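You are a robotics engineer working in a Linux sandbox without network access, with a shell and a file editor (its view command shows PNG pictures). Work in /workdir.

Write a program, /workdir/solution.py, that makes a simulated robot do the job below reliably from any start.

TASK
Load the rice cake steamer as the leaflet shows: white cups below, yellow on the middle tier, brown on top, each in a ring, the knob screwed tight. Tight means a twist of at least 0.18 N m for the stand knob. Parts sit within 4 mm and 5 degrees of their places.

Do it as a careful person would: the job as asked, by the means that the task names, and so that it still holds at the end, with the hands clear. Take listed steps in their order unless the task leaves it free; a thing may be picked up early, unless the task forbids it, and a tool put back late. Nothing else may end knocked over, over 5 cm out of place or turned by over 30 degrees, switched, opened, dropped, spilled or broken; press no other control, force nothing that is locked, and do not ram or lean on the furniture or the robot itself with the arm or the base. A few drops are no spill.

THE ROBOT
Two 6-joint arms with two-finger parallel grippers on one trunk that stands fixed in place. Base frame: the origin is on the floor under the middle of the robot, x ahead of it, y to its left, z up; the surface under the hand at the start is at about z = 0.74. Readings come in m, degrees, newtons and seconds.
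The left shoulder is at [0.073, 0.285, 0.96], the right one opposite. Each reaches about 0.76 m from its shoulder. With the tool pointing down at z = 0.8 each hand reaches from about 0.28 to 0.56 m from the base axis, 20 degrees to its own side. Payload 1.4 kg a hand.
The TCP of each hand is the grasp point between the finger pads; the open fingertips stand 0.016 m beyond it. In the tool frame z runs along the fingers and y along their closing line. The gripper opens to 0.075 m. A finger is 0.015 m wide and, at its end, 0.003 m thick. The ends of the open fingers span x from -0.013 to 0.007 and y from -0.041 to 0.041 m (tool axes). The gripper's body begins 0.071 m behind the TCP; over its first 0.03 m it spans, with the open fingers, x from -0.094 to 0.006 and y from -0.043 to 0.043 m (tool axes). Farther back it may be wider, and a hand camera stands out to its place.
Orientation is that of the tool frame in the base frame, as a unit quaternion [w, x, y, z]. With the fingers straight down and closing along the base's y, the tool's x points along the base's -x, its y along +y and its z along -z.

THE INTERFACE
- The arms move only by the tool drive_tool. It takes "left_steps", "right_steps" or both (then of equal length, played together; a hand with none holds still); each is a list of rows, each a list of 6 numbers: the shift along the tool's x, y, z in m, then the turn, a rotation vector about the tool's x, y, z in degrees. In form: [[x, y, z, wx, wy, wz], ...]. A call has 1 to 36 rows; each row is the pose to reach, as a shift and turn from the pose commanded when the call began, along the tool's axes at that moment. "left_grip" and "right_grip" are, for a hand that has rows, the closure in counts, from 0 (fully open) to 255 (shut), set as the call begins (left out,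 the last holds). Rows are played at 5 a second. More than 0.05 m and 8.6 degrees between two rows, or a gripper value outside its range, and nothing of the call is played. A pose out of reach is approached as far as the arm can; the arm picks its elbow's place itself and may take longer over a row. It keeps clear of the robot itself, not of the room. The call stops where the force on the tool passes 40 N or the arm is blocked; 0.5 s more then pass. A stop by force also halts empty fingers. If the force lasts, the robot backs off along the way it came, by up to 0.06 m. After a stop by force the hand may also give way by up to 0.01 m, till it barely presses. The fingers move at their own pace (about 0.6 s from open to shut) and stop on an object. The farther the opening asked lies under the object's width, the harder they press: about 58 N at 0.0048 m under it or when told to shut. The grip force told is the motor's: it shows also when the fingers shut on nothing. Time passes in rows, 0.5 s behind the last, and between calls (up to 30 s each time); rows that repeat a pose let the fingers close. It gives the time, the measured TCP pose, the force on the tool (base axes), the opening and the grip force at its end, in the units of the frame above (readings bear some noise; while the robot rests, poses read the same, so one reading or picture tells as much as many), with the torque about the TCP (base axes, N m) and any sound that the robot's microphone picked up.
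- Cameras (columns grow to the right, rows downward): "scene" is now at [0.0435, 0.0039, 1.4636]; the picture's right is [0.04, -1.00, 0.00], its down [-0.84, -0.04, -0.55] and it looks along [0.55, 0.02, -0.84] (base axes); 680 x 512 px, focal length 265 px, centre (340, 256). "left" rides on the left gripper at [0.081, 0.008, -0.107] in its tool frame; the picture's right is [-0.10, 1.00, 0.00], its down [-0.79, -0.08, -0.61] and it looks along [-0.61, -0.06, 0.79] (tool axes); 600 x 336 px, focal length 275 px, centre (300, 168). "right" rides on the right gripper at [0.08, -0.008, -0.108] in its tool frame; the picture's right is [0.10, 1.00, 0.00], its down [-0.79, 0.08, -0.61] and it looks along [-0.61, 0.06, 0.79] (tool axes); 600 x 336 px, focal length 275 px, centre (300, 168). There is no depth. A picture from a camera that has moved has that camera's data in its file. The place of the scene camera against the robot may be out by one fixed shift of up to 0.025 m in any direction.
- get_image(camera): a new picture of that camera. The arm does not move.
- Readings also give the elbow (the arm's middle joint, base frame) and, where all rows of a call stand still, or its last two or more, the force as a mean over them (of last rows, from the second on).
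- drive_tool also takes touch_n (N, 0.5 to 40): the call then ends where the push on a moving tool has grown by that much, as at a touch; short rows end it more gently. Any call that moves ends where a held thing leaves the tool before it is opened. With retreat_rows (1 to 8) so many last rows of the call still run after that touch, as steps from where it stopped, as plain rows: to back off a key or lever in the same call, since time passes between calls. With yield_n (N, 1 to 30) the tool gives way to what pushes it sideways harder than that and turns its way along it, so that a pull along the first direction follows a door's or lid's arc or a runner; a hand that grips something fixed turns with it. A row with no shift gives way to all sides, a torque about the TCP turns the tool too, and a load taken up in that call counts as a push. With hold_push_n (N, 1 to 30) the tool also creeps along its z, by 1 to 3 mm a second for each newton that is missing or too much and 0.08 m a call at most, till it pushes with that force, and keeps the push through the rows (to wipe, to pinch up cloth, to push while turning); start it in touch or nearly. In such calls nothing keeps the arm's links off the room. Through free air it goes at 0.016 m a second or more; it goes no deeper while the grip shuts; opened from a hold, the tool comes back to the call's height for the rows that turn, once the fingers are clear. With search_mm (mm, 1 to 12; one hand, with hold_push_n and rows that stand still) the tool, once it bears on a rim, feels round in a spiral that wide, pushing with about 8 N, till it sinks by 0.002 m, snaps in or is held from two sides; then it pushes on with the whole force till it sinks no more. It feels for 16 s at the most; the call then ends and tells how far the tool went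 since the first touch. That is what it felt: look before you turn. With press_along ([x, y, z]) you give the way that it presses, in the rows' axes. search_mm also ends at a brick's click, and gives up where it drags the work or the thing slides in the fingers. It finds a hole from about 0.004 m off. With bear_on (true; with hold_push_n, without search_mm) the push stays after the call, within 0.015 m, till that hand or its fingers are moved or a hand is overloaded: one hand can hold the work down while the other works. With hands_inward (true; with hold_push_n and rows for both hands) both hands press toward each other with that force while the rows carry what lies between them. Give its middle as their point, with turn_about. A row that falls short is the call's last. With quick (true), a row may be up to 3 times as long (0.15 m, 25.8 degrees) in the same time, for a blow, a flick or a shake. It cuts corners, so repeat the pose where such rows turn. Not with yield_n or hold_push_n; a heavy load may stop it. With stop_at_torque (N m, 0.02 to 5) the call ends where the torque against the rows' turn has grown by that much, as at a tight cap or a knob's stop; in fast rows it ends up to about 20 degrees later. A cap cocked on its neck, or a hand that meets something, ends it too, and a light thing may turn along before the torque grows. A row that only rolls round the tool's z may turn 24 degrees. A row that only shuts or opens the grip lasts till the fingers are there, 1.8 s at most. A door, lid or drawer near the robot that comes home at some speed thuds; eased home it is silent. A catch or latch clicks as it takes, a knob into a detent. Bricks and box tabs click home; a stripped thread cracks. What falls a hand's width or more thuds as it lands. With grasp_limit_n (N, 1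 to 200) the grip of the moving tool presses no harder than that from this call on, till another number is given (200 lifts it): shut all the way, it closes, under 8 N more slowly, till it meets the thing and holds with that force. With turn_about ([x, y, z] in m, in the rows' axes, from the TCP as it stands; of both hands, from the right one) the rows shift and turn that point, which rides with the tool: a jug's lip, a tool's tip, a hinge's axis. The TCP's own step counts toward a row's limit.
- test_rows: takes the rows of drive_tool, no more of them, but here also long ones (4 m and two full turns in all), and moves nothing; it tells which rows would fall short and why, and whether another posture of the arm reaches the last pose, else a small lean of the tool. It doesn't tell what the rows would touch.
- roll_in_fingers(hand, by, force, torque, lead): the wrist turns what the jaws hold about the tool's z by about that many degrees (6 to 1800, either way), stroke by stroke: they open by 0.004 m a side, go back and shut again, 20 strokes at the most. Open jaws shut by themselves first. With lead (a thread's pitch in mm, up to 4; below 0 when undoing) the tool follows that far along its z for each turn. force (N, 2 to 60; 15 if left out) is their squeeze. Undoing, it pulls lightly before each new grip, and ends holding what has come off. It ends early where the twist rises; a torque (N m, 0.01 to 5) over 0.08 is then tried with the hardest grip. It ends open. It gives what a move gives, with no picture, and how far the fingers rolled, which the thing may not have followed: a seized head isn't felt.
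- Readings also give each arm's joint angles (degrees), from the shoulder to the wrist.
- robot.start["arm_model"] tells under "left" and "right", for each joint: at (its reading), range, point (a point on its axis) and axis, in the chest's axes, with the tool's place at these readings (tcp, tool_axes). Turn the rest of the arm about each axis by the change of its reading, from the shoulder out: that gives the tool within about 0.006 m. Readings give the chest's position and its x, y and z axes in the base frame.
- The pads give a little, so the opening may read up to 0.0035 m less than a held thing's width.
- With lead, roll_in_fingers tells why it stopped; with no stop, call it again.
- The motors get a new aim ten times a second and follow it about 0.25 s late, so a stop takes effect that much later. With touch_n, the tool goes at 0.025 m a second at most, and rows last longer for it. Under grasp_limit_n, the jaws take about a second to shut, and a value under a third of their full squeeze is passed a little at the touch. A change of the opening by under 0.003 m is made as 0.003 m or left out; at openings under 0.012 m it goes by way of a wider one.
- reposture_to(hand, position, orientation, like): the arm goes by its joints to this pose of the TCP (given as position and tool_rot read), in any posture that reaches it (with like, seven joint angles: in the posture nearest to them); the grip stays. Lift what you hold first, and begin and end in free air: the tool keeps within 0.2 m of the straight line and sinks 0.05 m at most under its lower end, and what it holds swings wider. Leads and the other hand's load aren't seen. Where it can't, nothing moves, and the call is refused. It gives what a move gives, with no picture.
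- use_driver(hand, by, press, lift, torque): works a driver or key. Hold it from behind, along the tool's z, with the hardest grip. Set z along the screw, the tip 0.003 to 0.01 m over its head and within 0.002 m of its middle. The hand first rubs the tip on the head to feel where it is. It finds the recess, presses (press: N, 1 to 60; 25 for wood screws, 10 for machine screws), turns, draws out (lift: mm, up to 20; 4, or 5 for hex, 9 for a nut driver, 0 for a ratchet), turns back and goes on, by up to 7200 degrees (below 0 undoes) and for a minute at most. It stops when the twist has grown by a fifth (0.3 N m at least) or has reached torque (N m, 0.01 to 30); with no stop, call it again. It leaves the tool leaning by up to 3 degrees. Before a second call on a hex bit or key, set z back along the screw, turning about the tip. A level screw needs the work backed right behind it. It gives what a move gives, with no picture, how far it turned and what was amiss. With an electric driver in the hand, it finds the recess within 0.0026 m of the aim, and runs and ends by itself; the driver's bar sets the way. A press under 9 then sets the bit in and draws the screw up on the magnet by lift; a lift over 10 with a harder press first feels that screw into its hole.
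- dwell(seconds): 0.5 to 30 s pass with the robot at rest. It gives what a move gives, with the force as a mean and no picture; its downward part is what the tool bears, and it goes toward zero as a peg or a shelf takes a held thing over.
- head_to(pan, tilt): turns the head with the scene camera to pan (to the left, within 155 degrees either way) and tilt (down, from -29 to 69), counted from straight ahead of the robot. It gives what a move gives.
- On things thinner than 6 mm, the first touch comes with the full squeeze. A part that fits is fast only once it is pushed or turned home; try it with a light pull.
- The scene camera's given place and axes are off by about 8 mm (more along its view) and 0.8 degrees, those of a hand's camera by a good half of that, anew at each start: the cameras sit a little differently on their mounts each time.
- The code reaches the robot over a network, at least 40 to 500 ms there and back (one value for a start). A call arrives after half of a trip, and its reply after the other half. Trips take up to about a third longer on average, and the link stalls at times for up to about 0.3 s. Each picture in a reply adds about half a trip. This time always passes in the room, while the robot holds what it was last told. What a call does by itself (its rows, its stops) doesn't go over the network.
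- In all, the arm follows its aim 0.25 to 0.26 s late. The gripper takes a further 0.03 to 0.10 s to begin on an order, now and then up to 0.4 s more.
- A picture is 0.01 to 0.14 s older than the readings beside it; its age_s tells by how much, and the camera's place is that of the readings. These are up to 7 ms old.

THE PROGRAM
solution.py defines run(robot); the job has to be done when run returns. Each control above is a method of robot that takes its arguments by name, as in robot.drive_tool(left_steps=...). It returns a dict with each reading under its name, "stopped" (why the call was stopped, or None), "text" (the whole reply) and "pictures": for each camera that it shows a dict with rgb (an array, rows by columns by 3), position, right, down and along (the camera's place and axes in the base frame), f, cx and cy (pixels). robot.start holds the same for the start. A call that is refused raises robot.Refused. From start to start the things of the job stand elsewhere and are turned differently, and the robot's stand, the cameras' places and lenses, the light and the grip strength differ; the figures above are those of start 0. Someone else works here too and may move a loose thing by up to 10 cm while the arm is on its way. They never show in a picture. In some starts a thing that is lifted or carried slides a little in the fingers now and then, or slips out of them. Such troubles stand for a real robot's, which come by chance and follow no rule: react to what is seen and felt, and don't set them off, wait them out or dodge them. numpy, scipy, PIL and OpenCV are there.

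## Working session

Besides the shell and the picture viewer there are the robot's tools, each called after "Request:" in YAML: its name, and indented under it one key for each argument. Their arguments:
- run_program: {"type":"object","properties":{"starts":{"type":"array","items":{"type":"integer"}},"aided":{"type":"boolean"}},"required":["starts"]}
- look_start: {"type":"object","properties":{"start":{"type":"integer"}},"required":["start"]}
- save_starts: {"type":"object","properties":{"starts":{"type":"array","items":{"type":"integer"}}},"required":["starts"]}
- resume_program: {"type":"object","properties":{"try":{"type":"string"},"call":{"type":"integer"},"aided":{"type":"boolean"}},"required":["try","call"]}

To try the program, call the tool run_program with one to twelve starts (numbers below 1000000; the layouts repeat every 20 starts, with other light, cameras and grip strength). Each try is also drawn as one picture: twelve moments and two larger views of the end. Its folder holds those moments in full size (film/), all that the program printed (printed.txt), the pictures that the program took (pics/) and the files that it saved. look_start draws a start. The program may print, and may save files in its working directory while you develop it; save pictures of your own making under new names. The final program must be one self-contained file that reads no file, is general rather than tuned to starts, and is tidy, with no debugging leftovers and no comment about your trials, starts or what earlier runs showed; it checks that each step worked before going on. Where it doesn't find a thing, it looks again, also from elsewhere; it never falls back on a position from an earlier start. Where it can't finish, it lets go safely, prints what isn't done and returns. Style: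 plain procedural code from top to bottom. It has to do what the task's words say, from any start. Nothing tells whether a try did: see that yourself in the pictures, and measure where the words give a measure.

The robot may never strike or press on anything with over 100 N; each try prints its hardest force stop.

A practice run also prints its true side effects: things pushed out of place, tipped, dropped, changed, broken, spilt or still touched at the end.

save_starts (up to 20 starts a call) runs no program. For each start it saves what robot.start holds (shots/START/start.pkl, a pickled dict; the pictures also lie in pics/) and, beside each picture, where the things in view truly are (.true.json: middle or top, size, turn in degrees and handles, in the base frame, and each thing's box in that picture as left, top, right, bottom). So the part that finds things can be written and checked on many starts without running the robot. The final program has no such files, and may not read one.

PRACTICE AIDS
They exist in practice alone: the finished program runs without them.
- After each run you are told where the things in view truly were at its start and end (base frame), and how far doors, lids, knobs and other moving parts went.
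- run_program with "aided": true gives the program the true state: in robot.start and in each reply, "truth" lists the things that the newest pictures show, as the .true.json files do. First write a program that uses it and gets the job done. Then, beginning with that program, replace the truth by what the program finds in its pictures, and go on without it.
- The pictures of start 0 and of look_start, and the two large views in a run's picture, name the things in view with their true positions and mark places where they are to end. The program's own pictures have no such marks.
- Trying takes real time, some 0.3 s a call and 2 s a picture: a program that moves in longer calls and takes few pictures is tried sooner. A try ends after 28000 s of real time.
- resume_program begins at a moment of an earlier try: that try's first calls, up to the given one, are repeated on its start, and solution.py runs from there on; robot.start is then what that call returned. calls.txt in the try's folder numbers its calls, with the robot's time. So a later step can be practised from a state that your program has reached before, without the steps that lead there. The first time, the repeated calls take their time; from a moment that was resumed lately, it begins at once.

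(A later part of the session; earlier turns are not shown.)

```bash
cd /workdir; cat parts/00_head.py parts/10_kin.py parts/20_cam.py parts/25_rims.py
```

```text
"""Load the rice cake steamer: white cups, tier, yellow cups, tier, brown cups, knob.

Lengths are in metres and angles in degrees. A pose is [x, y, z, heading, tilt, side]:
at zero angles the fingers point down and the hand's camera is on the robot's side.
"""
import cv2
import numpy as np
from scipy import ndimage
from scipy.optimize import least_squares, minimize
from scipy.spatial.transform import Rotation

# The robot.
HANDS = ("left", "right")
SHOULDER = {"left": np.array([0.06, 0.3, 0.96]), "right": np.array([0.06, -0.3, 0.96])}
UPPER_ARM, FOREARM, WRIST_LINK = 0.264, np.array([0.245, 0.0, 0.06]), 0.074
WRIST_TO_TCP = np.array([0.044, 0.0, 0.1664])
JOINT_LOW = np.array([-140.0, -85.0, 24.0, -86.0, -85.0, -116.0])
JOINT_HIGH = np.array([140.0, 115.0, 170.0, 86.0, 85.0, 116.0])
JOINT_FRICTION = np.array([0.42, 1.0, 0.85, 0.55, 0.75, 0.7])
JOINT_SOFTNESS = np.array([0.72, 0.85, 0.85, 4.6, 4.6, 4.6])
JOINT_GIVE = np.array([0.5, 0.06, 0.02, 0.06, 0.14, 0.1])
FULL_OPENING = 0.075
PARK = {"left": np.array([0.09, 0.51, 0.99, 80.0, 0.0, 0.0]),
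        "right": np.array([0.25, -0.37, 0.99, -10.0, 0.0, 0.0])}
POLAR_SCALE = np.array([1, 0.007, 1, 0.002, 0.002, 0.002])
DOWN = np.diag([-1.0, 1.0, -1.0])
UP = np.array([0.0, 0.0, 1.0])

# The parts. A plate's heights count from its upper face.
TABLE_Z, MAT_Z = 0.74, 0.75
PLATE_R, PLATE_THICK, STAND_PLATE_H, TIER_PITCH = 0.0825, 0.003, 0.021, 0.042
SLEEVE_R, SLEEVE_H, POST_R, POST_TOP = 0.011, 0.039, 0.004, 0.909
RING_AT, RING_H = 0.052, 0.005
CUP_R, CUP_H, FOOT_R = 0.024, 0.028, 0.0188
KNOB_R, KNOB_H, KNOB_LEAD_IN, THREAD_PITCH = 0.015, 0.025, 0.0075, 0.00125
HOLES = np.array([[r * np.cos(np.radians(a + 90 * k)), r * np.sin(np.radians(a + 90 * k)), 0.0]
                  for k in range(4)
                  for r, a in ((0.030, 0), (0.044, 0), (0.058, 0), (0.070, 8), (0.070, -8))])
# Outlines: the rim's radius and half width, the side's two ends (radius, depth) and the side's weight.
OUTLINES = {"cup": (0.0232, 0.0008, (0.0221, 0.007), (0.0193, 0.025), 0.6),
            "knob": (0.0125, 0.0, (0.0147, 0.004), (0.0147, 0.016), 1.15)}
COLOURS = ("white", "yellow", "brown")
TINTS = np.array([[0.05, 0.08], [0.22, 1.1], [0.52, 0.55]])
HEIGHTS, WIDTHS = {"cup": CUP_H, "knob": KNOB_H, "tier": PLATE_THICK}, {"cup": 0.046, "knob": 0.028, "tier": 0.02}
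WEIGHTS = {"cup": 0.4, "knob": 0.2, "tier": 3.0}
SURE, FAIR = 0.46, 0.4

# Gripping.
GRIP_POINT, HOVER = np.array([-0.004, 0.0, 0.0]), 0.045
TILTS, HEADINGS = np.arange(-30, 41, 5.0), np.arange(-135, 136, 7.5)
OPENINGS = {"cup": 0.068, "knob": 0.052, "tier": 0.046}
GRIP_HEIGHTS = {"cup": 0.0, "knob": -0.007, "tier": 0.031}
GRIP_FORCES = {"cup": 20, "knob": 40, "tier": 200}

# The knob's last twist (N m, as read with the joints' friction in it) and the push that keeps the stand from spinning (N).
TWIST_AIM, TWIST_ENOUGH, TWIST_PRESS = 0.44, 0.33, 20

# The grid on which the table is mapped.
GRID = 0.002
GRID_X, GRID_Y = np.arange(0.12, 0.9, GRID), np.arange(-0.6, 0.86, GRID)


# ---------------------------------------------------------------- geometry

def turn(axis, angle):
    """Rotations about the x, y or z axis (0, 1, 2)."""
    c, s = np.cos(np.radians(angle)), np.sin(np.radians(angle))
    R = np.zeros(np.shape(angle) + (3, 3))
    i, j = (axis + 1) % 3, (axis + 2) % 3
    R[..., axis, axis] = 1
    R[..., i, i] = R[..., j, j] = c
    R[..., j, i], R[..., i, j] = s, -s
    return R


def from_rotvec(w):
    return cv2.Rodrigues(np.radians(np.asarray(w, float)))[0]


def to_rotvec(R):
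    return Rotation.from_matrix(R).as_rotvec(degrees=True)


def wrap(angle, period=360.0):
    return (angle + period / 2) % period - period / 2


def bearing(v):
    return np.degrees(np.arctan2(v[..., 1], v[..., 0]))


def lean(R):
    """The angle between a thing's own axis and the vertical."""
    return float(np.degrees(np.arccos(np.clip(R[2, 2], -1, 1))))


def flat_distance(a, b):
    return float(np.hypot(a[0] - b[0], a[1] - b[1]))


def axes_of(pose):
    return turn(2, pose[..., 3]) @ turn(1, -pose[..., 4]) @ turn(0, pose[..., 5]) @ DOWN


def pose_of(p, R):
    M = R @ DOWN
    angles = np.stack([np.arctan2(M[..., 1, 0], M[..., 0, 0]), np.arcsin(np.clip(M[..., 2, 0], -1, 1)),
                       np.arctan2(M[..., 2, 1], M[..., 2, 2])], -1)
    return np.concatenate([np.broadcast_to(p, angles.shape), np.degrees(angles)], -1)


def raised(pose, height):
    return pose + np.array([0, 0, height, 0, 0, 0])


def forward(hand, q):
    """The TCP's place and axes at the joint angles q."""
    swing, upper = turn(2, q[..., 0]), turn(1, q[..., 1])
    fore, link = turn(1, q[..., 1] + q[..., 2] - 90), turn(1, q[..., 1] + q[..., 2] + q[..., 3] - 180)
    wrist = np.array([0.02, 0, 0]) + upper @ (UP * UPPER_ARM) + fore @ FOREARM - link @ (UP * WRIST_LINK)
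    R = swing @ link @ turn(0, q[..., 4]) @ turn(2, q[..., 5]) @ DOWN
    return SHOULDER[hand] + (swing @ wrist[..., None])[..., 0] + R @ WRIST_TO_TCP, R


def inverse(hand, p, R):
    """The joint angles for a place and axes; out of reach, the elbow comes out straight."""
    wrist = p - R @ WRIST_TO_TCP - SHOULDER[hand]
    swing = bearing(wrist)
    M = turn(2, -swing) @ R @ DOWN
    pitch = np.arctan2(M[..., 0, 2], M[..., 2, 2])
    r = np.hypot(wrist[..., 0], wrist[..., 1]) - 0.02 + WRIST_LINK * np.sin(pitch)
    z = wrist[..., 2] + WRIST_LINK * np.cos(pitch)
    fore = np.linalg.norm(FOREARM)
    bend = np.arccos(np.clip((r * r + z * z - UPPER_ARM ** 2 - fore ** 2) / (2 * UPPER_ARM * fore), -1, 1))
    shoulder = np.arctan2(r, z) - np.arctan2(fore * np.sin(bend), UPPER_ARM + fore * np.cos(bend))
    elbow = bend + np.arctan2(FOREARM[2], FOREARM[0])
    return np.degrees(np.stack([np.radians(swing), shoulder, elbow, pitch + np.pi - shoulder - elbow,
                                -np.arcsin(np.clip(M[..., 1, 2], -1, 1)),
                                np.arctan2(M[..., 1, 0], M[..., 1, 1])], -1))


def joint_error(errors, q):
    """How far the links stand from what the motors read: fixed offsets and sag under gravity."""
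    sag = np.zeros(np.shape(q))
    sag[..., 1] = errors[6] * (np.sin(np.radians(q[..., 1])) - 0.3)
    sag[..., 3] = errors[7] * np.sin(np.radians(q[..., 1] + q[..., 2] + q[..., 3]))
    return errors[:6] + sag


def real_forward(hand, errors, q):
    """As forward, with the joints' errors and the tilt and shift of the arm's foot."""
    p, R = forward(hand, q + joint_error(errors, q))
    foot = from_rotvec([*errors[8:10], 0])
    return SHOULDER[hand] + errors[10:13] + (p - SHOULDER[hand]) @ foot.T, foot @ R


def true_place(arm, q=None):
    return real_forward(arm["hand"], arm["errors"], arm["q"] if q is None else q)


def true_pose(arm):
    return pose_of(*true_place(arm))


def joints_for(arm, pose):
    """The joint angles that bring the real hand to a pose."""
    hand, errors = arm["hand"], arm["errors"]
    foot = from_rotvec([*errors[8:10], 0])
    q = inverse(hand, SHOULDER[hand] + (pose[..., :3] - SHOULDER[hand] - errors[10:13]) @ foot, foot.T @ axes_of(pose))
    return q - joint_error(errors, q - joint_error(errors, q))


def joint_room(q):
    """The least distance of any joint from its limits."""
    return np.minimum(q - JOINT_LOW, JOINT_HIGH - q).min(-1)


# ---------------------------------------------------------------- pictures

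def make_view(picture):
    u, _, vt = np.linalg.svd(np.array([picture["right"], picture["down"], picture["along"]], float).T)
    return {"rgb": picture["rgb"].astype(np.float32), "p": np.array(picture["position"], float), "R": u @ vt,
            "f": picture["f"], "c": np.array([picture["cx"] - 0.5, picture["cy"] - 0.5])}


def project(view, points):
    q = (np.asarray(points) - view["p"]) @ view["R"]
    return view["f"] * q[..., :2] / np.maximum(q[..., 2:], 1e-3) + view["c"]


def onto_plane(view, pixels, point, normal=UP):
    d = (np.asarray(pixels, float) - view["c"]) / view["f"]
    d = np.concatenate([d, np.ones(d.shape[:-1] + (1,))], -1) @ view["R"].T
    return view["p"] + d * (np.dot(point - view["p"], normal) / (d @ normal))[..., None]


def sample(image, pixels):
    """The image at sub-pixel places (rows, columns, 2); zero outside it."""
    pixels = pixels.astype(np.float32)
    return cv2.remap(image, pixels[..., 0], pixels[..., 1], cv2.INTER_LINEAR, borderValue=0)


def warmth(rgb):
    """Red against blue: below zero on the mat, near zero on steel, above it on wood and batter."""
    return np.log((rgb[..., 0] + 6) / (rgb[..., 2] + 6))


def disc(radius):
    return cv2.getStructuringElement(cv2.MORPH_ELLIPSE, (2 * radius + 1, 2 * radius + 1))


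def dark_spots(view, p, R, half):
    """Spots the size of a steam hole on the plane (p, R): their places on it and their pixels."""
    step = 0.0006
    g = np.arange(-half, half, step)
    X, Y = np.meshgrid(g, g)
    grey = sample(view["rgb"].mean(2) + 4, project(view, p + X[..., None] * R[:, 0] + Y[..., None] * R[:, 1]))
    inside = cv2.erode((grey > 0).astype(np.uint8), disc(7), borderValue=0) > 0
    soft = cv2.GaussianBlur(grey, (0, 0), 1.2)
    dip = cv2.GaussianBlur(1 - soft / np.maximum(cv2.morphologyEx(soft, cv2.MORPH_CLOSE, disc(8)), 1), (0, 0), 2)
    peaks = (dip == cv2.dilate(dip, disc(5))) & (dip > 0.08) & inside
    yy, xx = np.mgrid[-9:10, -9:10]
    rr = np.hypot(xx, yy)
    around = (rr > 7) & (rr < 9.5)
    slope = np.linalg.pinv(np.c_[np.ones(around.sum()), xx[around], yy[around]])
    spots = []
    for y, x in np.argwhere(peaks[9:-9, 9:-9]) + 9:
        patch = soft[y - 9:y + 10, x - 9:x + 10]
        k = slope @ patch[around]
        dark = 1 - patch / np.maximum(k[0] + k[1] * xx + k[2] * yy, 1)
        depth = dark[rr < 2.5].mean()
        if depth > 0.1 and np.percentile(dark[around], 92) < 0.5 * depth:
            weight = np.clip(dark - 0.4 * depth, 0, 0.5 * depth) * (rr < 7.5)
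            spots.append(np.array([g[x], g[y]]) + step * np.array([(weight * xx).sum(), (weight * yy).sum()]) / weight.sum())
    spots = np.array(spots).reshape(-1, 2)
    return spots, project(view, p + spots @ R[:, :2].T)


def pixel_slopes(view, p, R, points):
    """The pixels of a thing's points, and how they change with its shift and turn (radians)."""
    arms = points @ R.T
    q = (arms + p - view["p"]) @ view["R"]
    D = np.zeros((len(points), 2, 3))
    D[:, 0, 0] = D[:, 1, 1] = 1
    D[:, :, 2] = -q[:, :2] / q[:, 2:]
    D = (D * (view["f"] / q[:, 2])[:, None, None]) @ view["R"].T
    return view["f"] * q[:, :2] / q[:, 2:] + view["c"], np.concatenate([D, np.cross(arms[:, None, :], D)], 2)


def belief_rows(p, R, belief):
    """Least-squares rows that hold a thing near the place and axis that it is believed to have."""
    axis, spread, tilt = R[:, 2], np.broadcast_to(belief["spread"], 3), np.radians(belief["tilt"])
    rows = np.zeros((6, 6))
    rows[:3, :3] = np.diag(1 / spread)
    rows[3:, 3:] = (np.eye(3) - np.outer(axis, axis)) / tilt + np.outer(axis, axis)
    return rows, np.r_[(belief["p"] - p) / spread, np.cross(axis, belief["R"][:, 2]) / tilt]


def fit_holes(view, spots, pairs, p, R, belief):
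    """The plate's pose, and its covariance, from pairs {hole: spot}."""
    noise = 0.2
    for step in range(6):
        pixels, slopes = pixel_slopes(view, p, R, HOLES[list(pairs)])
        miss = (spots[list(pairs.values())] - pixels) / noise
        weight = 1 / np.sqrt(1 + (miss ** 2).sum(1) / 4 * (step > 2))
        rows, rest = belief_rows(p, R, belief)
        A = np.vstack([(slopes * weight[:, None, None]).reshape(-1, 6) / noise, rows])
        cov = np.linalg.inv(A.T @ A)
        change = cov @ A.T @ np.r_[(miss * weight[:, None]).ravel(), rest]
        p, R = p + change[:3], from_rotvec(np.degrees(change[3:])) @ R
    return p, R, cov


def grow_match(view, spots, pairs, p, R, belief):
    """Add holes to a match, those first whose pixels are best foretold."""
    for _ in range(8):
        p, R, cov = fit_holes(view, spots, pairs, p, R, belief)
        pixels, slopes = pixel_slopes(view, p, R, HOLES)
        doubt = slopes @ cov @ slopes.transpose(0, 2, 1) + 0.09 * np.eye(2)
        miss = spots[None] - pixels[:, None]
        far = np.einsum("hsi,hij,hsj->hs", miss, np.linalg.inv(doubt), miss)
        fitting = [h for h in np.argsort(np.linalg.det(doubt)) if far[h].min() < 12]
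        fresh = [h for h in fitting if h not in pairs][:max(2, len(pairs) // 2)]
        grown = {h: int(far[h].argmin()) for h in fitting if h in pairs or h in fresh}
        if grown == pairs:
            break
        pairs = grown
        if len(pairs) < 3:
            break
    return pairs, p, R, cov


def find_plate(view, p, R=np.eye(3), reach=0.05, spread=0.03, tilt=5.0, least=7):
    """The pose of a plate within reach of p, from the pattern of its steam holes, or None."""
    belief = {"p": p, "R": R, "spread": spread, "tilt": tilt}
    places, spots = dark_spots(view, p, R, 0.08 + reach)
    if len(places) < least:
        return None
    at, holes = places @ [1, 1j], HOLES[:, :2] @ [1, 1j]
    guesses = []
    for h, k in ((0, 1), (1, 2), (0, 2), (2, 3), (2, 4), (3, 4), (0, 5)):
        scale = (at[None] - at[:, None]) / (holes[k] - holes[h])
        middle = at[:, None] - scale * holes[h]
        for a, b in np.argwhere((abs(abs(scale) - 1) < 0.06 + tilt / 20) & (abs(middle) < reach)):
            miss = abs(middle[a, b] + scale[a, b] * holes[:, None] - at[None]).min(1)
            guesses.append((-np.exp(-miss / 0.003).sum(), {h: a, k: b}, middle[a, b], np.angle(scale[a, b], deg=True)))
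    best = ({},)
    for _, pairs, middle, yaw in sorted(guesses, key=lambda guess: guess[0])[:12]:
        match = grow_match(view, spots, pairs, p + R[:, :2] @ [middle.real, middle.imag], R @ turn(2, yaw), belief)
        best = max(best, match, key=lambda m: len(m[0]))
        if len(best[0]) >= 10:
            break
    if len(best[0]) < min(least, 5):
        return None
    places, spots = dark_spots(view, best[1], best[2], 0.082)
    gaps = np.linalg.norm(HOLES[:, None, :2] - places[None], axis=2)
    pairs = {h: int(gaps[h].argmin()) for h in range(len(HOLES)) if len(places) and gaps[h].min() < 0.001}
    if len(pairs) < 3:
        return None
    pairs, p, found, cov = grow_match(view, spots, pairs, best[1], best[2], belief)
    if len(pairs) < least:
        return None
    quarter = 90 * np.round(bearing((R.T @ found)[:, 0]) / 90)
    return {"p": p, "R": found @ turn(2, -quarter), "cov": cov, "holes": len(pairs)}


def finger_outline():
    """Points on the open fingers' outline in tool axes, with the picture's side that is outside."""
    z = np.linspace(-0.024, 0.013, 20)
    back = np.c_[np.interp(z, [-0.024, 0, 0.01, 0.014], [-0.033, -0.018, -0.0098, -0.0062]), np.full(20, 0.0375), z]
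    z = np.linspace(-0.044, 0.013, 20)
    front = np.c_[np.full(20, 0.0065), np.interp(z, [-0.045, -0.012, 0.004, 0.016], [0.0587, 0.0447, 0.0417, 0.0396]), z]
    one = np.vstack([back, front, np.tile([0.0055, 0.0388, 0.016], (5, 1))])
    outward = np.repeat([[-1.0, 0.0], [1.0, 0.0], [0.0, -1.0]], [20, 20, 5], axis=0)
    return np.vstack([one, one * [1, -1, 1]]), np.vstack([outward, outward * [-1, 1]])


def find_mount(arm, views):
    """Where the hand's camera really sits on its mount, from the fingers' outline in its pictures."""
    image = cv2.GaussianBlur(np.mean([np.log(v["rgb"].mean(2) + 20) for v in views], 0), (0, 0), 0.6)
    points, outward = finger_outline()
    place, axes = arm["told_mount"]

    def contrast(shifts, twist, gap):
        view = dict(views[0], p=place, R=from_rotvec(twist) @ axes)
        pixels = project(view, points - shifts[:, None])
        step = sample(image, pixels + gap * outward) - sample(image, pixels - gap * outward)
        return np.tanh(step / 0.6).mean(1)

    across, along = np.arange(-0.012, 0.0125, 0.001), np.arange(-0.024, 0.025, 0.002)
    shifts = np.stack(np.meshgrid(across, across, along), -1).reshape(-1, 3) @ axes.T
    start = shifts[contrast(shifts, np.zeros(3), 2.0).argmax()]
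    fit = minimize(lambda x: 0.002 * (x[3:] ** 2).sum() - contrast(x[None, :3] / 1000, x[3:], 0.9)[0],
                   np.r_[start * 1000, 0, 0, 0], method="Nelder-Mead",
                   options={"initial_simplex": np.r_[start * 1000, 0, 0, 0] + np.vstack([np.zeros(6), np.diag([1, 1, 1, .3, .3, .3])])})
    return np.r_[fit.x[:3] / 1000, fit.x[3:]], -fit.fun


def edge_fields(view):
    """The picture's sharp colour edges as doubled-angle vectors, weak ones raised: as they are, and softened."""
    if "edges" not in view:
        fine, broad = [[cv2.Scharr(cv2.GaussianBlur(np.sqrt(view["rgb"] / view["rgb"].mean() + 0.05), (0, 0), blur),
                                   cv2.CV_32F, i, 1 - i, scale=1 / 32) for i in (1, 0)] for blur in (0.5, 2.5)]
        size, broad_size = [np.sqrt((gx * gx + gy * gy).sum(2)) + 1e-6 for gx, gy in (fine, broad)]
        sharp = np.maximum(size - 0.8 * broad_size, 0)
        sharp /= np.hypot(cv2.dilate(sharp, disc(1)), 0.025)
        gx, gy = fine
        field = np.dstack([(gx * gx - gy * gy).sum(2), 2 * (gx * gy).sum(2)]) * (sharp / size ** 2)[..., None]
        view["edges"] = field, 1.5 * cv2.GaussianBlur(field, (0, 0), 1.8)
    return view["edges"]


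def edge_marks(view, point, along, half, soft):
    """How well the picture shows lines of some half width at points (camera axes) that run along given ways."""
    depth = np.maximum(point[2], 0.02)
    u, v = point[:2] / depth
    nx, ny = along[1] - v * along[2], u * along[2] - along[0]
    length = np.hypot(nx, ny) + 1e-9
    nx, ny, half = nx / length, ny / length, np.maximum(view["f"] * half / depth, 0.5)
    u, v = view["f"] * u + view["c"][0], view["f"] * v + view["c"][1]
    edge = sum(sample(edge_fields(view)[int(soft)], np.dstack([u + side * half * nx, v + side * half * ny])) for side in (-1, 1))
    return (edge[..., 0] * (nx * nx - ny * ny) + edge[..., 1] * 2 * nx * ny).mean(1) / 2


def outline_marks(view, kind, centres, axes, soft=False, spokes=48):
    """How well the picture shows a cup or the knob with its top at each of these centres: its rim and its sides."""
    radius, half, (upper, first), (lower, last), weight = OUTLINES[kind]
    c = ((centres - view["p"]) @ view["R"]).astype(np.float32)
    n = np.broadcast_to(axes @ view["R"], c.shape).astype(np.float32)
    a = np.cross(n, c + np.float32([1e-4, 0, 0]))
    a /= np.linalg.norm(a, axis=1)[:, None]
    width = np.clip(-(n * c).sum(1) / np.linalg.norm(c, axis=1), 0.1, 1)[:, None]
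    c, n, a, b = [x.T[..., None] for x in (c, n, a, np.cross(n, a))]
    angle = (np.arange(spokes, dtype=np.float32) + 0.5) * 2 * np.pi / spokes
    angle = np.arctan2(np.sqrt(width) * np.sin(angle), np.cos(angle))
    cos, sin = np.cos(angle), np.sin(angle)
    rim = edge_marks(view, c + radius * (cos * a + sin * b), cos * b - sin * a, half, soft)
    side, down = np.repeat(np.float32([-1, 1]), 5), np.tile(np.linspace(0, 1, 5, dtype=np.float32), 2)
    slant = side * a * (lower - upper) - n * (last - first)
    wall = edge_marks(view, c + side * a * upper - n * first + down * slant, slant, 0, soft)
    return rim + np.clip(weight - width[:, 0], 0, 0.35) * (wall - rim)


def axes_along(axis):
    """The axes of a thing that leans so that its own vertical is this axis."""
    pivot = np.cross(UP, axis)
    return from_rotvec(pivot / (np.linalg.norm(pivot) + 1e-12) * np.degrees(np.arccos(np.clip(axis[2], -1, 1))))


def fit_outline(view, kind, p, R, spread, tilt):
    """The pose of a cup or the knob near a believed one that best fits the picture, with its mark."""
    rng, scale = np.random.default_rng(0), np.r_[np.broadcast_to(spread, 3), [np.radians(tilt)] * 2]

    def poses(x):
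        axes = R[:, 2] + (x * scale)[:, 3:] @ R[:, :2].T
        return p + (x * scale)[:, :3], axes / np.linalg.norm(axes, axis=1)[:, None]

    x = rng.normal(size=(3000, 5)) * rng.choice([0.3, 1.0], (3000, 1))
    for step in range(22):
        soft = step < 3 and np.linalg.norm(p - view["p"]) < 0.5
        doubt = 0.012 * np.log1p(6 * x ** 2).sum(1) + 0.05 * np.maximum(abs(x) - 2.5, 0).sum(1)
        x = x[np.argsort(doubt - outline_marks(view, kind, *poses(x), soft))[:80 - 3 * step]]
        a, b, c = x[rng.integers(len(x), size=(3, 350))]
        x = np.vstack([x, a + rng.uniform(0.1, 0.7, (350, 1)) * (b - c) + 0.2 * 0.85 ** step * rng.normal(size=a.shape)])
    centres, axes = poses(x[:1])
    return {"kind": kind, "p": centres[0], "R": axes_along(axes[0]), "mark": outline_marks(view, kind, centres, axes)[0]}
```

```bash
cd /workdir; cat parts/30_space.py parts/40_move.py parts/50_calib.py
```

```text
# ---------------------------------------------------------------- free space

def hand_points(hand, opening):
    """Points on the surface of the fingers, gripper and camera, in tool axes."""
    half, points = opening / 2, []
    for z in np.linspace(0.016, -0.056, 10):
        back = np.interp(z, [-0.06, -0.02, 0, 0.016], [-0.075, -0.033, -0.019, -0.011])
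        thick = np.interp(z, [-0.06, -0.045, -0.012, 0.016], [0.024, 0.021, 0.007, 0.003])
        points += [(x, s * (half + thick), z) for s in (-1, 1) for x in np.linspace(back, 0.007, int((0.007 - back) / 0.01) + 2)]
        points += [(x, s * half, z) for s in (-1, 1) for x in (back, 0.007)]
    for z, wide, step in ((-0.062, max(half + 0.024, 0.05), 0.01), (-0.08, 0.05, 0.02), (-0.1, 0.05, 0.02)):
        xs, ys = np.linspace(-0.094, 0.007, int(0.1 / step) + 1), np.linspace(-wide, wide, int(0.1 / step) + 1)
        points += [(x, y, z) for x in xs for y in ys if z > -0.07 or x in xs[[0, -1]] or abs(y) == wide]
    points += [(-0.044 + 0.032 * np.cos(a), 0.032 * np.sin(a), z)
               for a in np.linspace(0, 2 * np.pi, 10, endpoint=False) for z in (-0.125, -0.15)]
    side = 0.008 if hand == "left" else -0.008
    cube = np.stack(np.meshgrid(*[[-0.017, 0, 0.017]] * 3), -1).reshape(-1, 3) @ turn(1, -37.6).T
    bracket = [(x, side * x / 0.08 + y, -0.115 - 0.2 * (0.08 - x)) for x in np.arange(-0.01, 0.08, 0.012) for y in (-0.007, 0.007)]
    return np.vstack([points, cube + [0.088, side, -0.116], bracket])


def circle(radius, z, count):
    a = np.linspace(0, 2 * np.pi, count, endpoint=False)
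    return np.c_[radius * np.cos(a), radius * np.sin(a), np.full(count, z)]


def body_points(arm, opening=None):
    """The hand's points and those of what it holds."""
    points = hand_points(arm["hand"], arm["opening"] if opening is None else opening)
    held = arm["held"]
    if held is None:
        return points
    shape = {"cup": np.vstack([circle(CUP_R, 0, 12), circle(0.019, -CUP_H, 12)]),
             "knob": np.vstack([circle(KNOB_R, 0, 8), circle(0.01, -KNOB_H, 8)]),
             "tier": np.vstack([circle(r, -PLATE_THICK, int(r * 450)) for r in np.linspace(0.006, PLATE_R, 7)])}[held["kind"]]
    return np.vstack([points, held["p"] + shape @ held["R"].T])


def ring_place(job, ring):
    return job["top"]["p"] + job["top"]["R"] @ turn(2, 45 + 90 * ring) @ [RING_AT, 0, 0]


def obstacles(job, skip=None):
    """What stands on the table, as upright cylinders (x, y, radius, top)."""
    plate = job["top"]["p"]
    found = [(*plate[:2], PLATE_R, plate[2] + RING_H), (*plate[:2], SLEEVE_R, plate[2] + SLEEVE_H),
             (*plate[:2], POST_R, POST_TOP)]
    found += [(*ring_place(job, ring)[:2], CUP_R, plate[2] + CUP_H) for ring in job["filled"]]
    for thing in job["things"]:
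        x, y, z = thing["p"]
        if thing["kind"] == "tier":
            found.append((x, y, PLATE_R, z + RING_H + PLATE_R * np.sin(np.radians(lean(thing["R"])))))
        if thing is not skip:
            found.append({"cup": (x, y, CUP_R, z + CUP_R * np.sin(np.radians(lean(thing["R"])))),
                          "knob": (x, y, KNOB_R, z), "tier": (x, y, SLEEVE_R, z + SLEEVE_H)}[thing["kind"]])
    return np.array(found + job["clutter"])


def clearance(job, arm, poses, points, cylinders):
    """For each pose, the least gap between the given points (or the wrist's motor) and the room."""
    R = axes_of(poses)
    q = inverse(arm["hand"], poses[:, :3], R)
    link = turn(2, q[:, 0]) @ turn(1, q[:, 1] + q[:, 2] + q[:, 3] - 180)
    motor = np.array([(x, y, z) for x in (0.04, 0.06, 0.085) for y, z in ((-0.03, 0), (-0.02, -0.025), (0, -0.033), (0.02, -0.025), (0.03, 0))])
    cloud = np.concatenate([points @ R.transpose(0, 2, 1),
                            motor @ link.transpose(0, 2, 1) - (R @ WRIST_TO_TCP)[:, None]], 1) + poses[:, None, :3]
    x, y, z = cloud.astype(np.float32).transpose(2, 0, 1)
    back = job["back"][np.clip((y - GRID_Y[0]) / GRID, 0, len(GRID_Y) - 1).astype(int)]
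    gap = np.minimum.reduce([z - MAT_Z + 0.006, np.maximum(x - 0.17, z - 0.865), y - job["wall"],
                             0.866 * (back - x) + 0.5 * (z - TABLE_Z)]).min(1)
    for cx, cy, radius, top in cylinders:
        near = np.hypot(poses[:, 0] - cx, poses[:, 1] - cy) < radius + 0.22
        near &= z.min(1) < top + 0.04
        if near.any():
            out, over = np.hypot(x[near] - cx, y[near] - cy) - radius, z[near] - top
            apart = np.where((out > 0) & (over > 0), np.hypot(out, over), np.maximum(out, over))
            gap[near] = np.minimum(gap[near], apart.min(1))
    return np.minimum(gap, 0.04)


def to_polar(hand, pose):
    offset = pose[:3] - SHOULDER[hand]
    return np.array([np.hypot(*offset[:2]), bearing(offset), pose[2], wrap(pose[3] - bearing(offset)), pose[4], pose[5]])


def from_polar(hand, polar):
    r, a = polar[..., 0], np.radians(polar[..., 1])
    return np.stack([SHOULDER[hand][0] + r * np.cos(a), SHOULDER[hand][1] + r * np.sin(a), polar[..., 2],
                     polar[..., 1] + polar[..., 3], polar[..., 4], polar[..., 5]], -1)


def leg_length(a, b):
    """The way between two polar poses, with a turn of 7 degrees counted as 0.04 m."""
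    d = b - a
    shift = np.linalg.norm([d[0], np.radians(d[1]) * max(a[0], b[0]), d[2]])
    return max(shift, np.linalg.norm([d[1] + d[3], d[4], d[5]]) * 0.04 / 7)


def grow_route(start, end, low, high, free_share, rng):
    """Grow two random trees, from the start and from the end, till they meet; give the corners between, or None."""
    trees = [([start], [None]), ([end], [None])]
    for step in range(700):
        nodes = trees[step % 2][0]
        target = rng.uniform(low, high)
        if rng.random() < 0.5:
            target = np.clip(nodes[rng.integers(len(nodes))] + rng.normal(size=6) * 0.04 / POLAR_SCALE * (rng.random(6) < 0.5), low, high)
        for joining, (nodes, parents) in enumerate((trees[step % 2], trees[1 - step % 2])):
            near = np.linalg.norm((nodes - target) * POLAR_SCALE, axis=1).argmin()
            share = free_share(nodes[near], target)
            if share < 0.1:
                break
            target = nodes[near] + (1 if share == 1 else 0.7 * share) * (target - nodes[near])
            nodes.append(target)
            parents.append(near)
            if joining and share == 1:
                halves = [[len(nodes) - 1] for nodes, _ in trees]
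                for half, (_, parents) in zip(halves, trees):
                    while half[-1]:
                        half.append(parents[half[-1]])
                return [trees[0][0][i] for i in halves[0][::-1]] + [trees[1][0][i] for i in halves[1][1:]]
    return None


def shorten(route, free_share, rng):
    """Drop corners from a route, and pull the others toward the line between their neighbours."""
    for _ in range(5):
        i = 0
        while i < len(route) - 2:
            reach = next((j for j in range(len(route) - 1, i + 1, -1) if free_share(route[i], route[j]) == 1), i + 1)
            route, i = route[:i + 1] + route[reach:], i + 1
        for i in list(range(1, len(route) - 1)) * 5:
            between = route[i - 1] + rng.uniform(0.2, 0.8) * (route[i + 1] - route[i - 1])
            corner = route[i] + rng.uniform(0.2, 1) * (between - route[i]) * (rng.random(6) < 0.5)
            if free_share(route[i - 1], corner) == free_share(corner, route[i + 1]) == 1:
                route[i] = corner
    return route


def plan_route(job, arm, goal):
    """The corners (polar poses) of a short route to the goal that keeps clear of everything, or None."""
    hand, points, cylinders = arm["hand"], body_points(arm), obstacles(job)
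    start, end = to_polar(hand, true_pose(arm)), to_polar(hand, goal)
    ends = from_polar(hand, np.array([start, end]))
    end_gaps, end_room = clearance(job, arm, ends, points, cylinders), joint_room(joints_for(arm, ends))

    def free_share(a, b):
        poses = from_polar(hand, np.linspace(a, b, int(np.linalg.norm((b - a) * POLAR_SCALE) / 0.01) + 2)[1:])
        away = np.linalg.norm(poses[:, None, :3] - ends[:, :3], axis=2) + 0.001 * abs(wrap(poses[:, None, 3] - ends[:, 3]))
        needed = np.minimum((np.minimum(end_gaps - 0.002, 0.01) + 10 * margin * np.maximum(away - 0.03, 0)).min(1), margin)
        free = joint_room(joints_for(arm, poses)) > np.minimum((end_room - 0.5 + 20 * away).min(1), 1)
        free &= clearance(job, arm, poses, points, cylinders) >= needed
        return 1 if free.all() else free.argmin() / len(free)

    slant = 15 * (arm["held"] is None)
    low = np.minimum(np.minimum(start, end) - [0.12, 20, 0.01, 45, slant, 0], [0.3, 180, 2, 180, 90, 90])
    high = np.maximum(np.maximum(start, end) + [0.03, 20, 0.05, 45, slant, 0], [0, -180, 1.0, -180, -90, -90])
    rng = np.random.default_rng(int(arm["reply"]["time_s"] * 10))
    for margin in (0.022, 0.015, 0.009):
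        route = [start, end] if free_share(start, end) == 1 else grow_route(start, end, np.maximum(low, [0.2] + [-180] * 5), high, free_share, rng)
        if route is not None:
            return shorten(route, free_share, rng)
    return None


# ---------------------------------------------------------------- moving

def read_place(reply, hand):
    w, x, y, z = reply[hand + "_tool_rot"]
    return np.array(reply[hand + "_position"]), Rotation.from_quat([x, y, z, w]).as_matrix()


def read_joints(reply, hand):
    """The motors' angles, refined by the finer reading of the TCP's place."""
    p, R = read_place(reply, hand)
    q = np.array(reply[hand + "_joint angles"])[[0, 1, 3, 4, 5, 6]] * [1, 1, 1, 1, -1, -1] + [0, 0, 0, 0, 90, 0]
    if hand == "left":
        q *= [-1, 1, 1, 1, -1, -1]
    places = forward(hand, q + np.vstack([np.zeros(6), 0.01 * np.eye(6)]))[0]
    slopes = (places[1:] - places[0]).T / 0.01
    return q + slopes.T @ np.linalg.solve(slopes @ slopes.T + 1e-6 * np.eye(3), p - places[0])


def new_arm(start, hand):
    q = read_joints(start, hand)
    p, R = forward(hand, q)
    view = make_view(start["pictures"][hand])
    mount = R.T @ (view["p"] - p), R.T @ view["R"]
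    return {"hand": hand, "q": q, "aim": q, "aim_known": False, "errors": np.zeros(13), "told_mount": mount,
            "mount": mount, "lag": np.array([-JOINT_FRICTION, JOINT_FRICTION]), "opening": FULL_OPENING,
            "nudge": 0.8 * np.array([-JOINT_FRICTION, JOINT_FRICTION]), "held": None, "reply": start}


def take_readings(job, reply):
    for hand, arm in job["arms"].items():
        q = read_joints(reply, hand)
        arm["aim"] = arm["aim"] if arm["aim_known"] else q
        arm.update(q=q - JOINT_GIVE * (arm["aim"] - q), opening=reply[hand + "_opening"], reply=reply)


def drive(job, arm, aims, opening=None, **options):
    """Play motor aims as rows. False where the robot cut the call short."""
    hand, aims = arm["hand"], list(aims)
    if opening is not None:
        options[hand + "_grip"] = int(np.clip(round(255 * (1 - opening / FULL_OPENING)), 0, 255))
    while aims:
        p0, R0 = forward(hand, arm["aim"])
        rows, last = [np.zeros(6)], arm["aim"]
        while aims and len(rows) <= 36 and np.linalg.norm(rows[-1][3:]) < 100:
            for share in (1, 0.5, 0.25, 0.1, 0.02):
                aim = last + share * (aims[0] - last)
                p, R = forward(hand, aim)
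                row = np.r_[R0.T @ (p - p0), to_rotvec(R0.T @ R)]
                if np.linalg.norm((row - rows[-1])[:3]) < 0.049 and np.linalg.norm((row - rows[-1])[3:]) < 8.5:
                    break
            if share == 1:
                aims.pop(0)
            rows.append(row)
            last = aim
        reply = job["robot"].drive_tool(**{hand + "_steps": np.array(rows[1:]).tolist()}, **options)
        cut_short = reply["stopped"] or "as far as the arm can" in reply["text"]
        arm.update(aim=last, aim_known=arm["aim_known"] and not cut_short)
        take_readings(job, reply)
        if cut_short:
            return False
    return True


def reset_aim(job, arm):
    """In free air, set the motors' aim to a known value."""
    q = np.clip(arm["q"], JOINT_LOW, JOINT_HIGH)
    p, R = forward(arm["hand"], q)
    x, y, z, w = Rotation.from_matrix(R).as_quat().tolist()
    try:
        reply = job["robot"].reposture_to(hand=arm["hand"], position=p.tolist(), orientation=[w, x, y, z])
    except job["robot"].Refused:
        return
    arm.update(aim=q, aim_known=not reply["stopped"])
    take_readings(job, reply)


def point_slopes(arm, point, q):
    """Where a point of the tool is, and how it moves with each joint."""
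    p, R = true_place(arm, q + np.vstack([np.zeros(6), 0.01 * np.eye(6)]))
    places = p + R @ point
    return places[0], (places[1:] - places[0]) / 0.01


def bearing_aim(arm, q):
    """The motor aims that bear the held thing, or press it down, at the angles q, friction aside."""
    held = arm["held"]
    if held is None:
        return q.copy()
    lift = WEIGHTS[held["kind"]] - held.get("press", 0)
    return q + JOINT_SOFTNESS * lift * np.degrees(point_slopes(arm, held["p"], q)[1][:, 2])


def follow(job, arm, path, opening=None, **options):
    """Follow motor angles, leading each joint by the lag that its friction causes."""
    steps = np.diff(np.vstack([arm["q"], path]), axis=0)
    lead, aims = np.clip(arm["aim"] - bearing_aim(arm, arm["q"]), *arm["lag"]), []
    for q, step in zip(path, steps):
        lead = np.clip(lead + 6 * step, *arm["lag"])
        aims.append(np.clip(bearing_aim(arm, q) + lead, JOINT_LOW - 1.5, JOINT_HIGH + 1.5))
    done = drive(job, arm, aims + aims[-1:] * 2, opening, **options)
    if done and arm["aim_known"] and arm["held"] is None and np.linalg.norm(steps.sum(0)) > 25:
        lag = np.clip(arm["aim"] - arm["q"], -2.5 * JOINT_FRICTION, 2.5 * JOINT_FRICTION)
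        for side, sign in enumerate((-1, 1)):
            slid = (sign * steps[-3:].sum(0) > 0.5) & (sign * lag > 0)
            arm["lag"][side, slid] += 0.25 * (lag - arm["lag"][side])[slid]
    return done


def eased(start, end, rows):
    """Rows from start to end that begin and end gently."""
    pace = np.minimum(np.minimum(np.arange(rows) + 0.7, rows - np.arange(rows) - 0.6), 2.5)
    return start + (np.cumsum(pace) / pace.sum())[:, None] * (end - start)


def travel(job, arm, goal, opening=None):
    """Go to a pose by a clear route, once the other arm is out of the way."""
    other = job["arms"]["left" if arm["hand"] == "right" else "right"]
    if goal is not PARK[arm["hand"]] and not park(job, other):
        return False
    if not arm["aim_known"]:
        reset_aim(job, arm)
    route = plan_route(job, arm, goal)
    if route is None:
        return False
    stride = 0.042 if arm["held"] is None else 0.032
    legs = [eased(a, b, int(leg_length(a, b) / stride + 2.8)) for a, b in zip(route, route[1:]) if leg_length(a, b) > 0.001]
    polar = np.vstack(legs + [route[-1]])
    return follow(job, arm, joints_for(arm, from_polar(arm["hand"], polar)), opening)


def straight(job, arm, goal, stride=0.012, opening=None):
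    """Go to a nearby pose in a straight line."""
    start = true_pose(arm)
    goal = np.r_[goal[:3], start[3] + wrap(goal[3] - start[3]), goal[4:]]
    rows = int(max(np.linalg.norm(goal[:3] - start[:3]) / stride, np.linalg.norm(goal[3:] - start[3:]) / 5) + 2.5)
    return follow(job, arm, joints_for(arm, eased(start, goal, rows)), opening)


def slack(arm):
    """The motor aims that leave every joint where it is, in the middle of its friction."""
    return bearing_aim(arm, arm["q"]) + arm["lag"].mean(0)


def landing(arm, point, q, z):
    """Where a point of the tool comes down to the height z if the shoulder alone lowers the arm."""
    place, slopes = point_slopes(arm, point, q)
    return place if z is None else place + slopes[1] * (z - place[2]) / slopes[1, 2]


def swung_up(arm, pose, height):
    """The pose from which the shoulder alone lowers the arm by this height to a given pose."""
    q = joints_for(arm, pose)
    q[1] += height / point_slopes(arm, GRIP_POINT, q)[1][1, 2]
    return pose_of(*true_place(arm, q))


def trim(job, arm, point, target, tolerance, sinking=False):
    """Bring a point of the tool over a target with the two wrist joints, each with a run-up against its friction."""
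    for attempt in range(10):
        here, *moved = [landing(arm, point, arm["q"] + 0.1 * step, target[2] if sinking else None)[:2]
                        for step in np.vstack([np.zeros(6), np.eye(6)[3:5]])]
        if flat_distance(here, target) < tolerance * (1 + attempt // 3 / 2):
            return True
        slopes = (np.array(moved) - here) / 0.1
        change = np.linalg.solve(slopes.T, target[:2] - here)
        if abs(change).max() > 4.5:
            return False
        joints = 3 + np.flatnonzero(abs(change) * np.linalg.norm(slopes, axis=1) > tolerance / 2)
        way, goal = np.sign(change[joints - 3]), arm["q"][joints] + change[joints - 3]
        side, back, final = (way > 0).astype(int), slack(arm), slack(arm)
        aim = bearing_aim(arm, arm["q"])[joints] + change[joints - 3]
        back[joints], final[joints] = aim - 1.3 * way + arm["lag"][1 - side, joints], aim + arm["nudge"][side, joints]
        if not drive(job, arm, [back] * 2 + [final] * 3):
            return False
        arm["nudge"][side, joints] += 0.6 * np.clip(goal - arm["q"][joints], -0.7, 0.7)
    return False


def sink(job, arm, point, z, beyond=0.8):
    """Lower the arm by its shoulder alone till a point of the tool is at the height z or rests on something."""
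    for push in (beyond, beyond + 1.0):
        place, slopes = point_slopes(arm, point, arm["q"])
        start, shoulder = slack(arm), bearing_aim(arm, arm["q"])[1]
        start[1] = max(arm["aim"][1], shoulder + 0.7 * arm["lag"][1, 1])
        end = np.r_[start[0], shoulder + (z - place[2]) / slopes[1, 2] + arm["lag"][1, 1] + push, start[2:]]
        if not drive(job, arm, list(np.linspace(start, end, 6)) + [end]) or point_slopes(arm, point, arm["q"])[0][2] < z + 0.002:
            break
    return point_slopes(arm, point, arm["q"])[0]


def settle(job, arm):
    """Wait till the arm is at rest."""
    for _ in range(5):
        before = true_place(arm)[0]
        take_readings(job, job["robot"].dwell(seconds=0.5))
        if np.linalg.norm(true_place(arm)[0] - before) < 0.0003:
            break


def look(job, arm):
    """A picture from the resting hand's camera, placed where that camera really is."""
    settle(job, arm)
    view = make_view(job["robot"].get_image(camera=arm["hand"])["pictures"][arm["hand"]])
    p, R = true_place(arm)
    return dict(view, p=p + R @ arm["mount"][0], R=R @ arm["mount"][1], q=arm["q"])


def look_from_head(job):
    view = make_view(job["robot"].get_image(camera="scene")["pictures"]["scene"])
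    return dict(view, p=view["p"] + job["head_error"][:3], R=from_rotvec(job["head_error"][3:]) @ view["R"])


def park(job, arm):
    return np.linalg.norm(true_pose(arm)[:3] - PARK[arm["hand"]][:3]) < 0.03 or travel(job, arm, PARK[arm["hand"]])


# ---------------------------------------------------------------- the table, seen from the head

def table_map(view, z):
    """The picture laid out on the table's grid, as if all that it shows were at height z."""
    X, Y = np.meshgrid(GRID_X, GRID_Y, indexing="ij")
    return sample(view["rgb"], project(view, np.stack([X, Y, np.full(X.shape, z)], -1)))


def map_room(job, view):
    """Find the mat, the foot of the leaflet behind it and the limit to the right."""
    image = cv2.GaussianBlur(table_map(view, MAT_Z), (0, 0), 1)
    lit = image.mean(2) > 20
    job["cast"] = np.median(warmth(image)[lit & (warmth(image) < np.percentile(warmth(image)[lit], 3) + 0.2)]) + 0.66
    warm = warmth(image) - job["cast"]
    rows, columns = np.nonzero(ndimage.binary_opening((warm < -0.42) & lit, disc(4)))
    if len(rows) < 5000:
        return False
    blue = GRID_X[rows] + 1j * GRID_Y[columns]
    boxes = [(w, np.percentile((blue / w).real, [0.4, 99.6]), np.percentile((blue / w).imag, [0.2, 99.8]))
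             for w in np.exp(1j * np.radians(np.arange(-15, 15.1, 0.5)))]
    w, (near, far), (right, left) = min(boxes, key=lambda box: np.ptp(box[1]) * np.ptp(box[2]))
    grid = (GRID_X[:, None] + 1j * GRID_Y) / w
    job["mat"] = np.minimum.reduce([grid.real - near, far - grid.real, grid.imag - right, left - grid.imag])
    job["wall"] = (w * (near + 1j * right)).imag - 0.3
    pale = (abs(warm) < 0.35) & lit & (grid.real > far + 0.02) & (grid.imag > right) & (grid.imag < left)
    pale = ndimage.binary_opening(ndimage.binary_closing(pale, disc(2)), np.ones((8, 35)))
    job["back"] = ndimage.minimum_filter1d(np.where(pale.any(0), GRID_X[pale.argmax(0)], 1.0), 41)
    return True


def on_map(field, p):
    return field[int(np.clip(round((p[0] - GRID_X[0]) / GRID), 0, len(GRID_X) - 1)),
                 int(np.clip(round((p[1] - GRID_Y[0]) / GRID), 0, len(GRID_Y) - 1))]


def steel_discs(job, view, count):
    """The rough middles of the plates: grey discs on a coloured ground."""
    image = table_map(view, MAT_Z + 0.01)
    grey = ((abs(warmth(image) - job["cast"]) < 0.3) & (image.mean(2) > 0.75 * np.median(image.mean(2)[job["mat"] > 0]))).astype(np.float32)
    inner, outer = np.pad(disc(38), 12).astype(np.float32), disc(50).astype(np.float32)
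    outer[np.pad(disc(45), 5) > 0] = 0
    score = cv2.filter2D(grey, -1, inner / inner.sum() - outer / outer.sum()) * (job["mat"] > -0.04)
    middles = []
    while len(middles) < count and score.max() > 0.4:
        i, j = np.unravel_index(score.argmax(), score.shape)
        middles.append(np.array([GRID_X[i], GRID_Y[j], MAT_Z + 0.01]))
        cv2.circle(score, (int(j), int(i)), 70, 0, -1)
    return middles


def post_contrast(view, middle):
    """How clearly a thin bar rises from a plate's middle."""
    foot, tip = project(view, middle + np.outer([0.06, 0.135], UP))
    across = np.array([tip[1] - foot[1], foot[0] - tip[0]]) / np.linalg.norm(tip - foot)
    unit = view["f"] * POST_R / np.linalg.norm(middle + 0.1 * UP - view["p"])
    strip = sample(view["rgb"], np.linspace(foot, tip, 24)[:, None] + np.outer(np.arange(-12, 13) * unit / 2, across))
    bend = np.linalg.norm(strip[:, 4:-4] - (strip[:, :-8] + strip[:, 8:]) / 2, axis=2)
    return float(np.percentile(bend[:, 4:-4], 30, axis=0).max())


# ---------------------------------------------------------------- calibration

def viewpoint(job, arm, target, distance=0.2, heading=None, tilt=None):
    """A free pose from which the hand's camera sees the target in front of its fingers."""
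    hand = arm["hand"]
    toward = bearing(target - SHOULDER[hand])
    grid = np.stack(np.meshgrid(toward + np.arange(-105, 106, 15.0), np.arange(-20, 46, 10.0), [0.0],
                                distance * np.array([1, 1.2, 1.45, 1.75, 2.1])), -1).reshape(-1, 4)
    R = axes_of(np.c_[np.zeros((len(grid), 3)), grid[:, :3]])
    sight = np.array([-0.4, 0, 0.917])
    poses = np.c_[target - (R @ sight) * grid[:, 3:] - R @ arm["mount"][0], grid[:, :3]]
    cost = grid[:, 3] / distance * 60 + abs(grid[:, 1] - (5 if tilt is None else tilt))
    cost += abs(wrap(grid[:, 0] - (true_pose(arm)[3] if heading is None else toward + heading))) * (0.1 if heading is None else 0.6)
    fit = (joint_room(joints_for(arm, poses)) > 5) & (np.hypot(*(poses[:, :2] - SHOULDER[hand][:2]).T) > 0.2)
    poses, cost = poses[fit], cost[fit]
    if len(poses):
        fit = clearance(job, arm, poses, body_points(arm), obstacles(job)) > job["doubt"]
        poses, cost = poses[fit], cost[fit]
    return poses[cost.argmin()] if len(poses) else None


def sighting(view, found, **labels):
    """A plate's pose in the camera's axes, weighted by how well it is known."""
    to_camera = np.kron(np.eye(2), view["R"].T)
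    cov = to_camera @ found["cov"] @ to_camera.T
    if "hand" in labels:
        cov += np.diag([0.0005] * 3 + [0.002] * 3) ** 2
    return dict(labels, p=view["R"].T @ (found["p"] - view["p"]), R=view["R"].T @ found["R"],
                weight=np.linalg.cholesky(np.linalg.inv(cov)).T)


def adjust(job, head, sightings, mounts, plates):
    """Fit the joints' offsets, the cameras' mounts and the plates' poses to all sightings."""
    def mount_of(hand, x):
        place, axes = job["arms"][hand]["told_mount"]
        return place + x[:3], from_rotvec(x[3:]) @ axes

    def misfit(x):
        arms, head_error, poses = dict(zip(HANDS, x[:38].reshape(2, 19))), x[38:44], x[44:].reshape(-1, 6)
        rows = []
        for seen in sightings:
            if "hand" in seen:
                p, R = real_forward(seen["hand"], arms[seen["hand"]], seen["q"])
                place, axes = mount_of(seen["hand"], arms[seen["hand"]][13:])
                p, R = p + R @ place, R @ axes
            else:
                p, R = head["p"] + head_error[:3], from_rotvec(head_error[3:]) @ head["R"]
            pose = poses[seen["plate"]]
            plate = from_rotvec([*pose[3:5], 0]) @ turn(2, pose[5])
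            plate = plate @ turn(2, 90 * np.round(bearing((plate.T @ R @ seen["R"])[:, 0]) / 90))
            rows.append(seen["weight"] @ np.r_[R.T @ (pose[:3] - p) - seen["p"], cv2.Rodrigues(R.T @ plate @ seen["R"].T)[0][:, 0]])
        for hand, errors in arms.items():
            tips, ahead = np.array([[0.0055, 0.0388, 0.016], [0.0055, -0.0388, 0.016]]), np.array([0.0, 30, 90, 60, 0, 0])
            (place, axes), (seen_place, seen_axes) = mount_of(hand, errors[13:]), mount_of(hand, mounts[hand])
            rows += [(errors[:10] - [0, 0, 0, 0, 0, 0, 0.45, 0.7, 0, 0]) / [1, 0.8, 1, 4, 4, 4, 0.2, 0.3, 0.7, 0.7], errors[16:] / 0.4,
                     (real_forward(hand, errors, ahead)[0] - forward(hand, ahead)[0]) / 0.003,
                     ((tips - place) @ axes - (tips - seen_place) @ seen_axes).ravel() / 0.0004]
        rows += [head_error / [0.015, 0.015, 0.015, 0.7, 0.7, 0.7],
                 (poses[0, 2:5] - [MAT_Z + STAND_PLATE_H, 0, 0]) / [0.0005, 0.05, 0.05]]
        return np.concatenate(rows)

    start = np.concatenate([np.r_[job["arms"][h]["errors"], mounts[h]] for h in HANDS] + [job["head_error"]]
                           + [np.r_[plate["p"], 0, 0, bearing(plate["R"][:, 0])] for plate in plates])
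    scale = np.concatenate([[1] * 10 + [0.003] * 6 + [1] * 3] * 2 + [[0.003] * 3 + [1] * 3] * (1 + len(plates)))
    x = least_squares(misfit, start, x_scale=scale, max_nfev=8).x
    fit = least_squares(misfit, x, x_scale=scale, loss="soft_l1", f_scale=2, max_nfev=8)
    for hand, errors in zip(HANDS, fit.x[:38].reshape(2, 19)):
        job["arms"][hand].update(errors=errors[:13], mount=mount_of(hand, errors[13:]))
    job["head_error"] = fit.x[38:44]
    for plate, pose in zip(plates, fit.x[44:].reshape(-1, 6)):
        plate.update(p=pose[:3], R=from_rotvec([*pose[3:5], 0]) @ turn(2, pose[5]))
    return np.linalg.norm(fit.fun[:6 * len(sightings)].reshape(-1, 6), axis=1)


def calibrate(job):
    """Find the plates, and use them to learn where the hands and cameras really are."""
    job["head_error"] = np.zeros(6)
    for arm in job["arms"].values():
        park(job, arm)
        arm.update(errors=np.zeros(13), mount=arm["told_mount"])
    head = look_from_head(job)
    middles = steel_discs(job, head, 3) if map_room(job, head) else []
    if len(middles) < 3:
        return False
    middles.sort(key=lambda middle: -post_contrast(head, middle))
    plates, sightings = [], []
    for index, middle in enumerate(middles):
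        p = onto_plane(head, project(head, middle), UP * (MAT_Z + (PLATE_THICK if index else STAND_PLATE_H)))
        plates.append({"kind": "tier", "p": p, "R": np.eye(3)})
        seen = find_plate(head, p, reach=0.02)
        if seen:
            sightings.append(sighting(head, seen, plate=index))
            plates[-1]["R"] = seen["R"]
    job.update(top=plates[0], things=plates[1:], doubt=0.035, clutter=[(*plates[0]["p"][:2], 0.03, MAT_Z + 0.17), (0.4, 0.0, 1.0, MAT_Z + 0.05)])
    mounts = {}
    for hand, arm in job["arms"].items():
        views = [make_view(job["robot"].start["pictures"][hand])]
        tour = [(0, -50, 0), (0, 0, 25), (0, 50, 0), (0, 0, -10)] + [(1, -60, 10), (2, 60, -10)] * (hand == "left")
        for index, heading, tilt in tour:
            pose = viewpoint(job, arm, plates[index]["p"], 0.24, heading, tilt)
            if pose is not None and travel(job, arm, pose):
                views.append(look(job, arm))
                for number, plate in enumerate(plates):
                    seen = find_plate(views[-1], plate["p"], reach=0.08, least=9)
                    if seen:
                        sightings.append(sighting(views[-1], seen, plate=number, hand=hand, q=views[-1]["q"]))
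        park(job, arm)
        mounts[hand], contrast = find_mount(arm, views)
        if contrast < 0.1 or sum(seen.get("hand") == hand for seen in sightings) < 2:
            return False
    misses = adjust(job, head, sightings, mounts, plates)
    job.update(doubt=0.022, clutter=[])
    return misses.max() < 12
```

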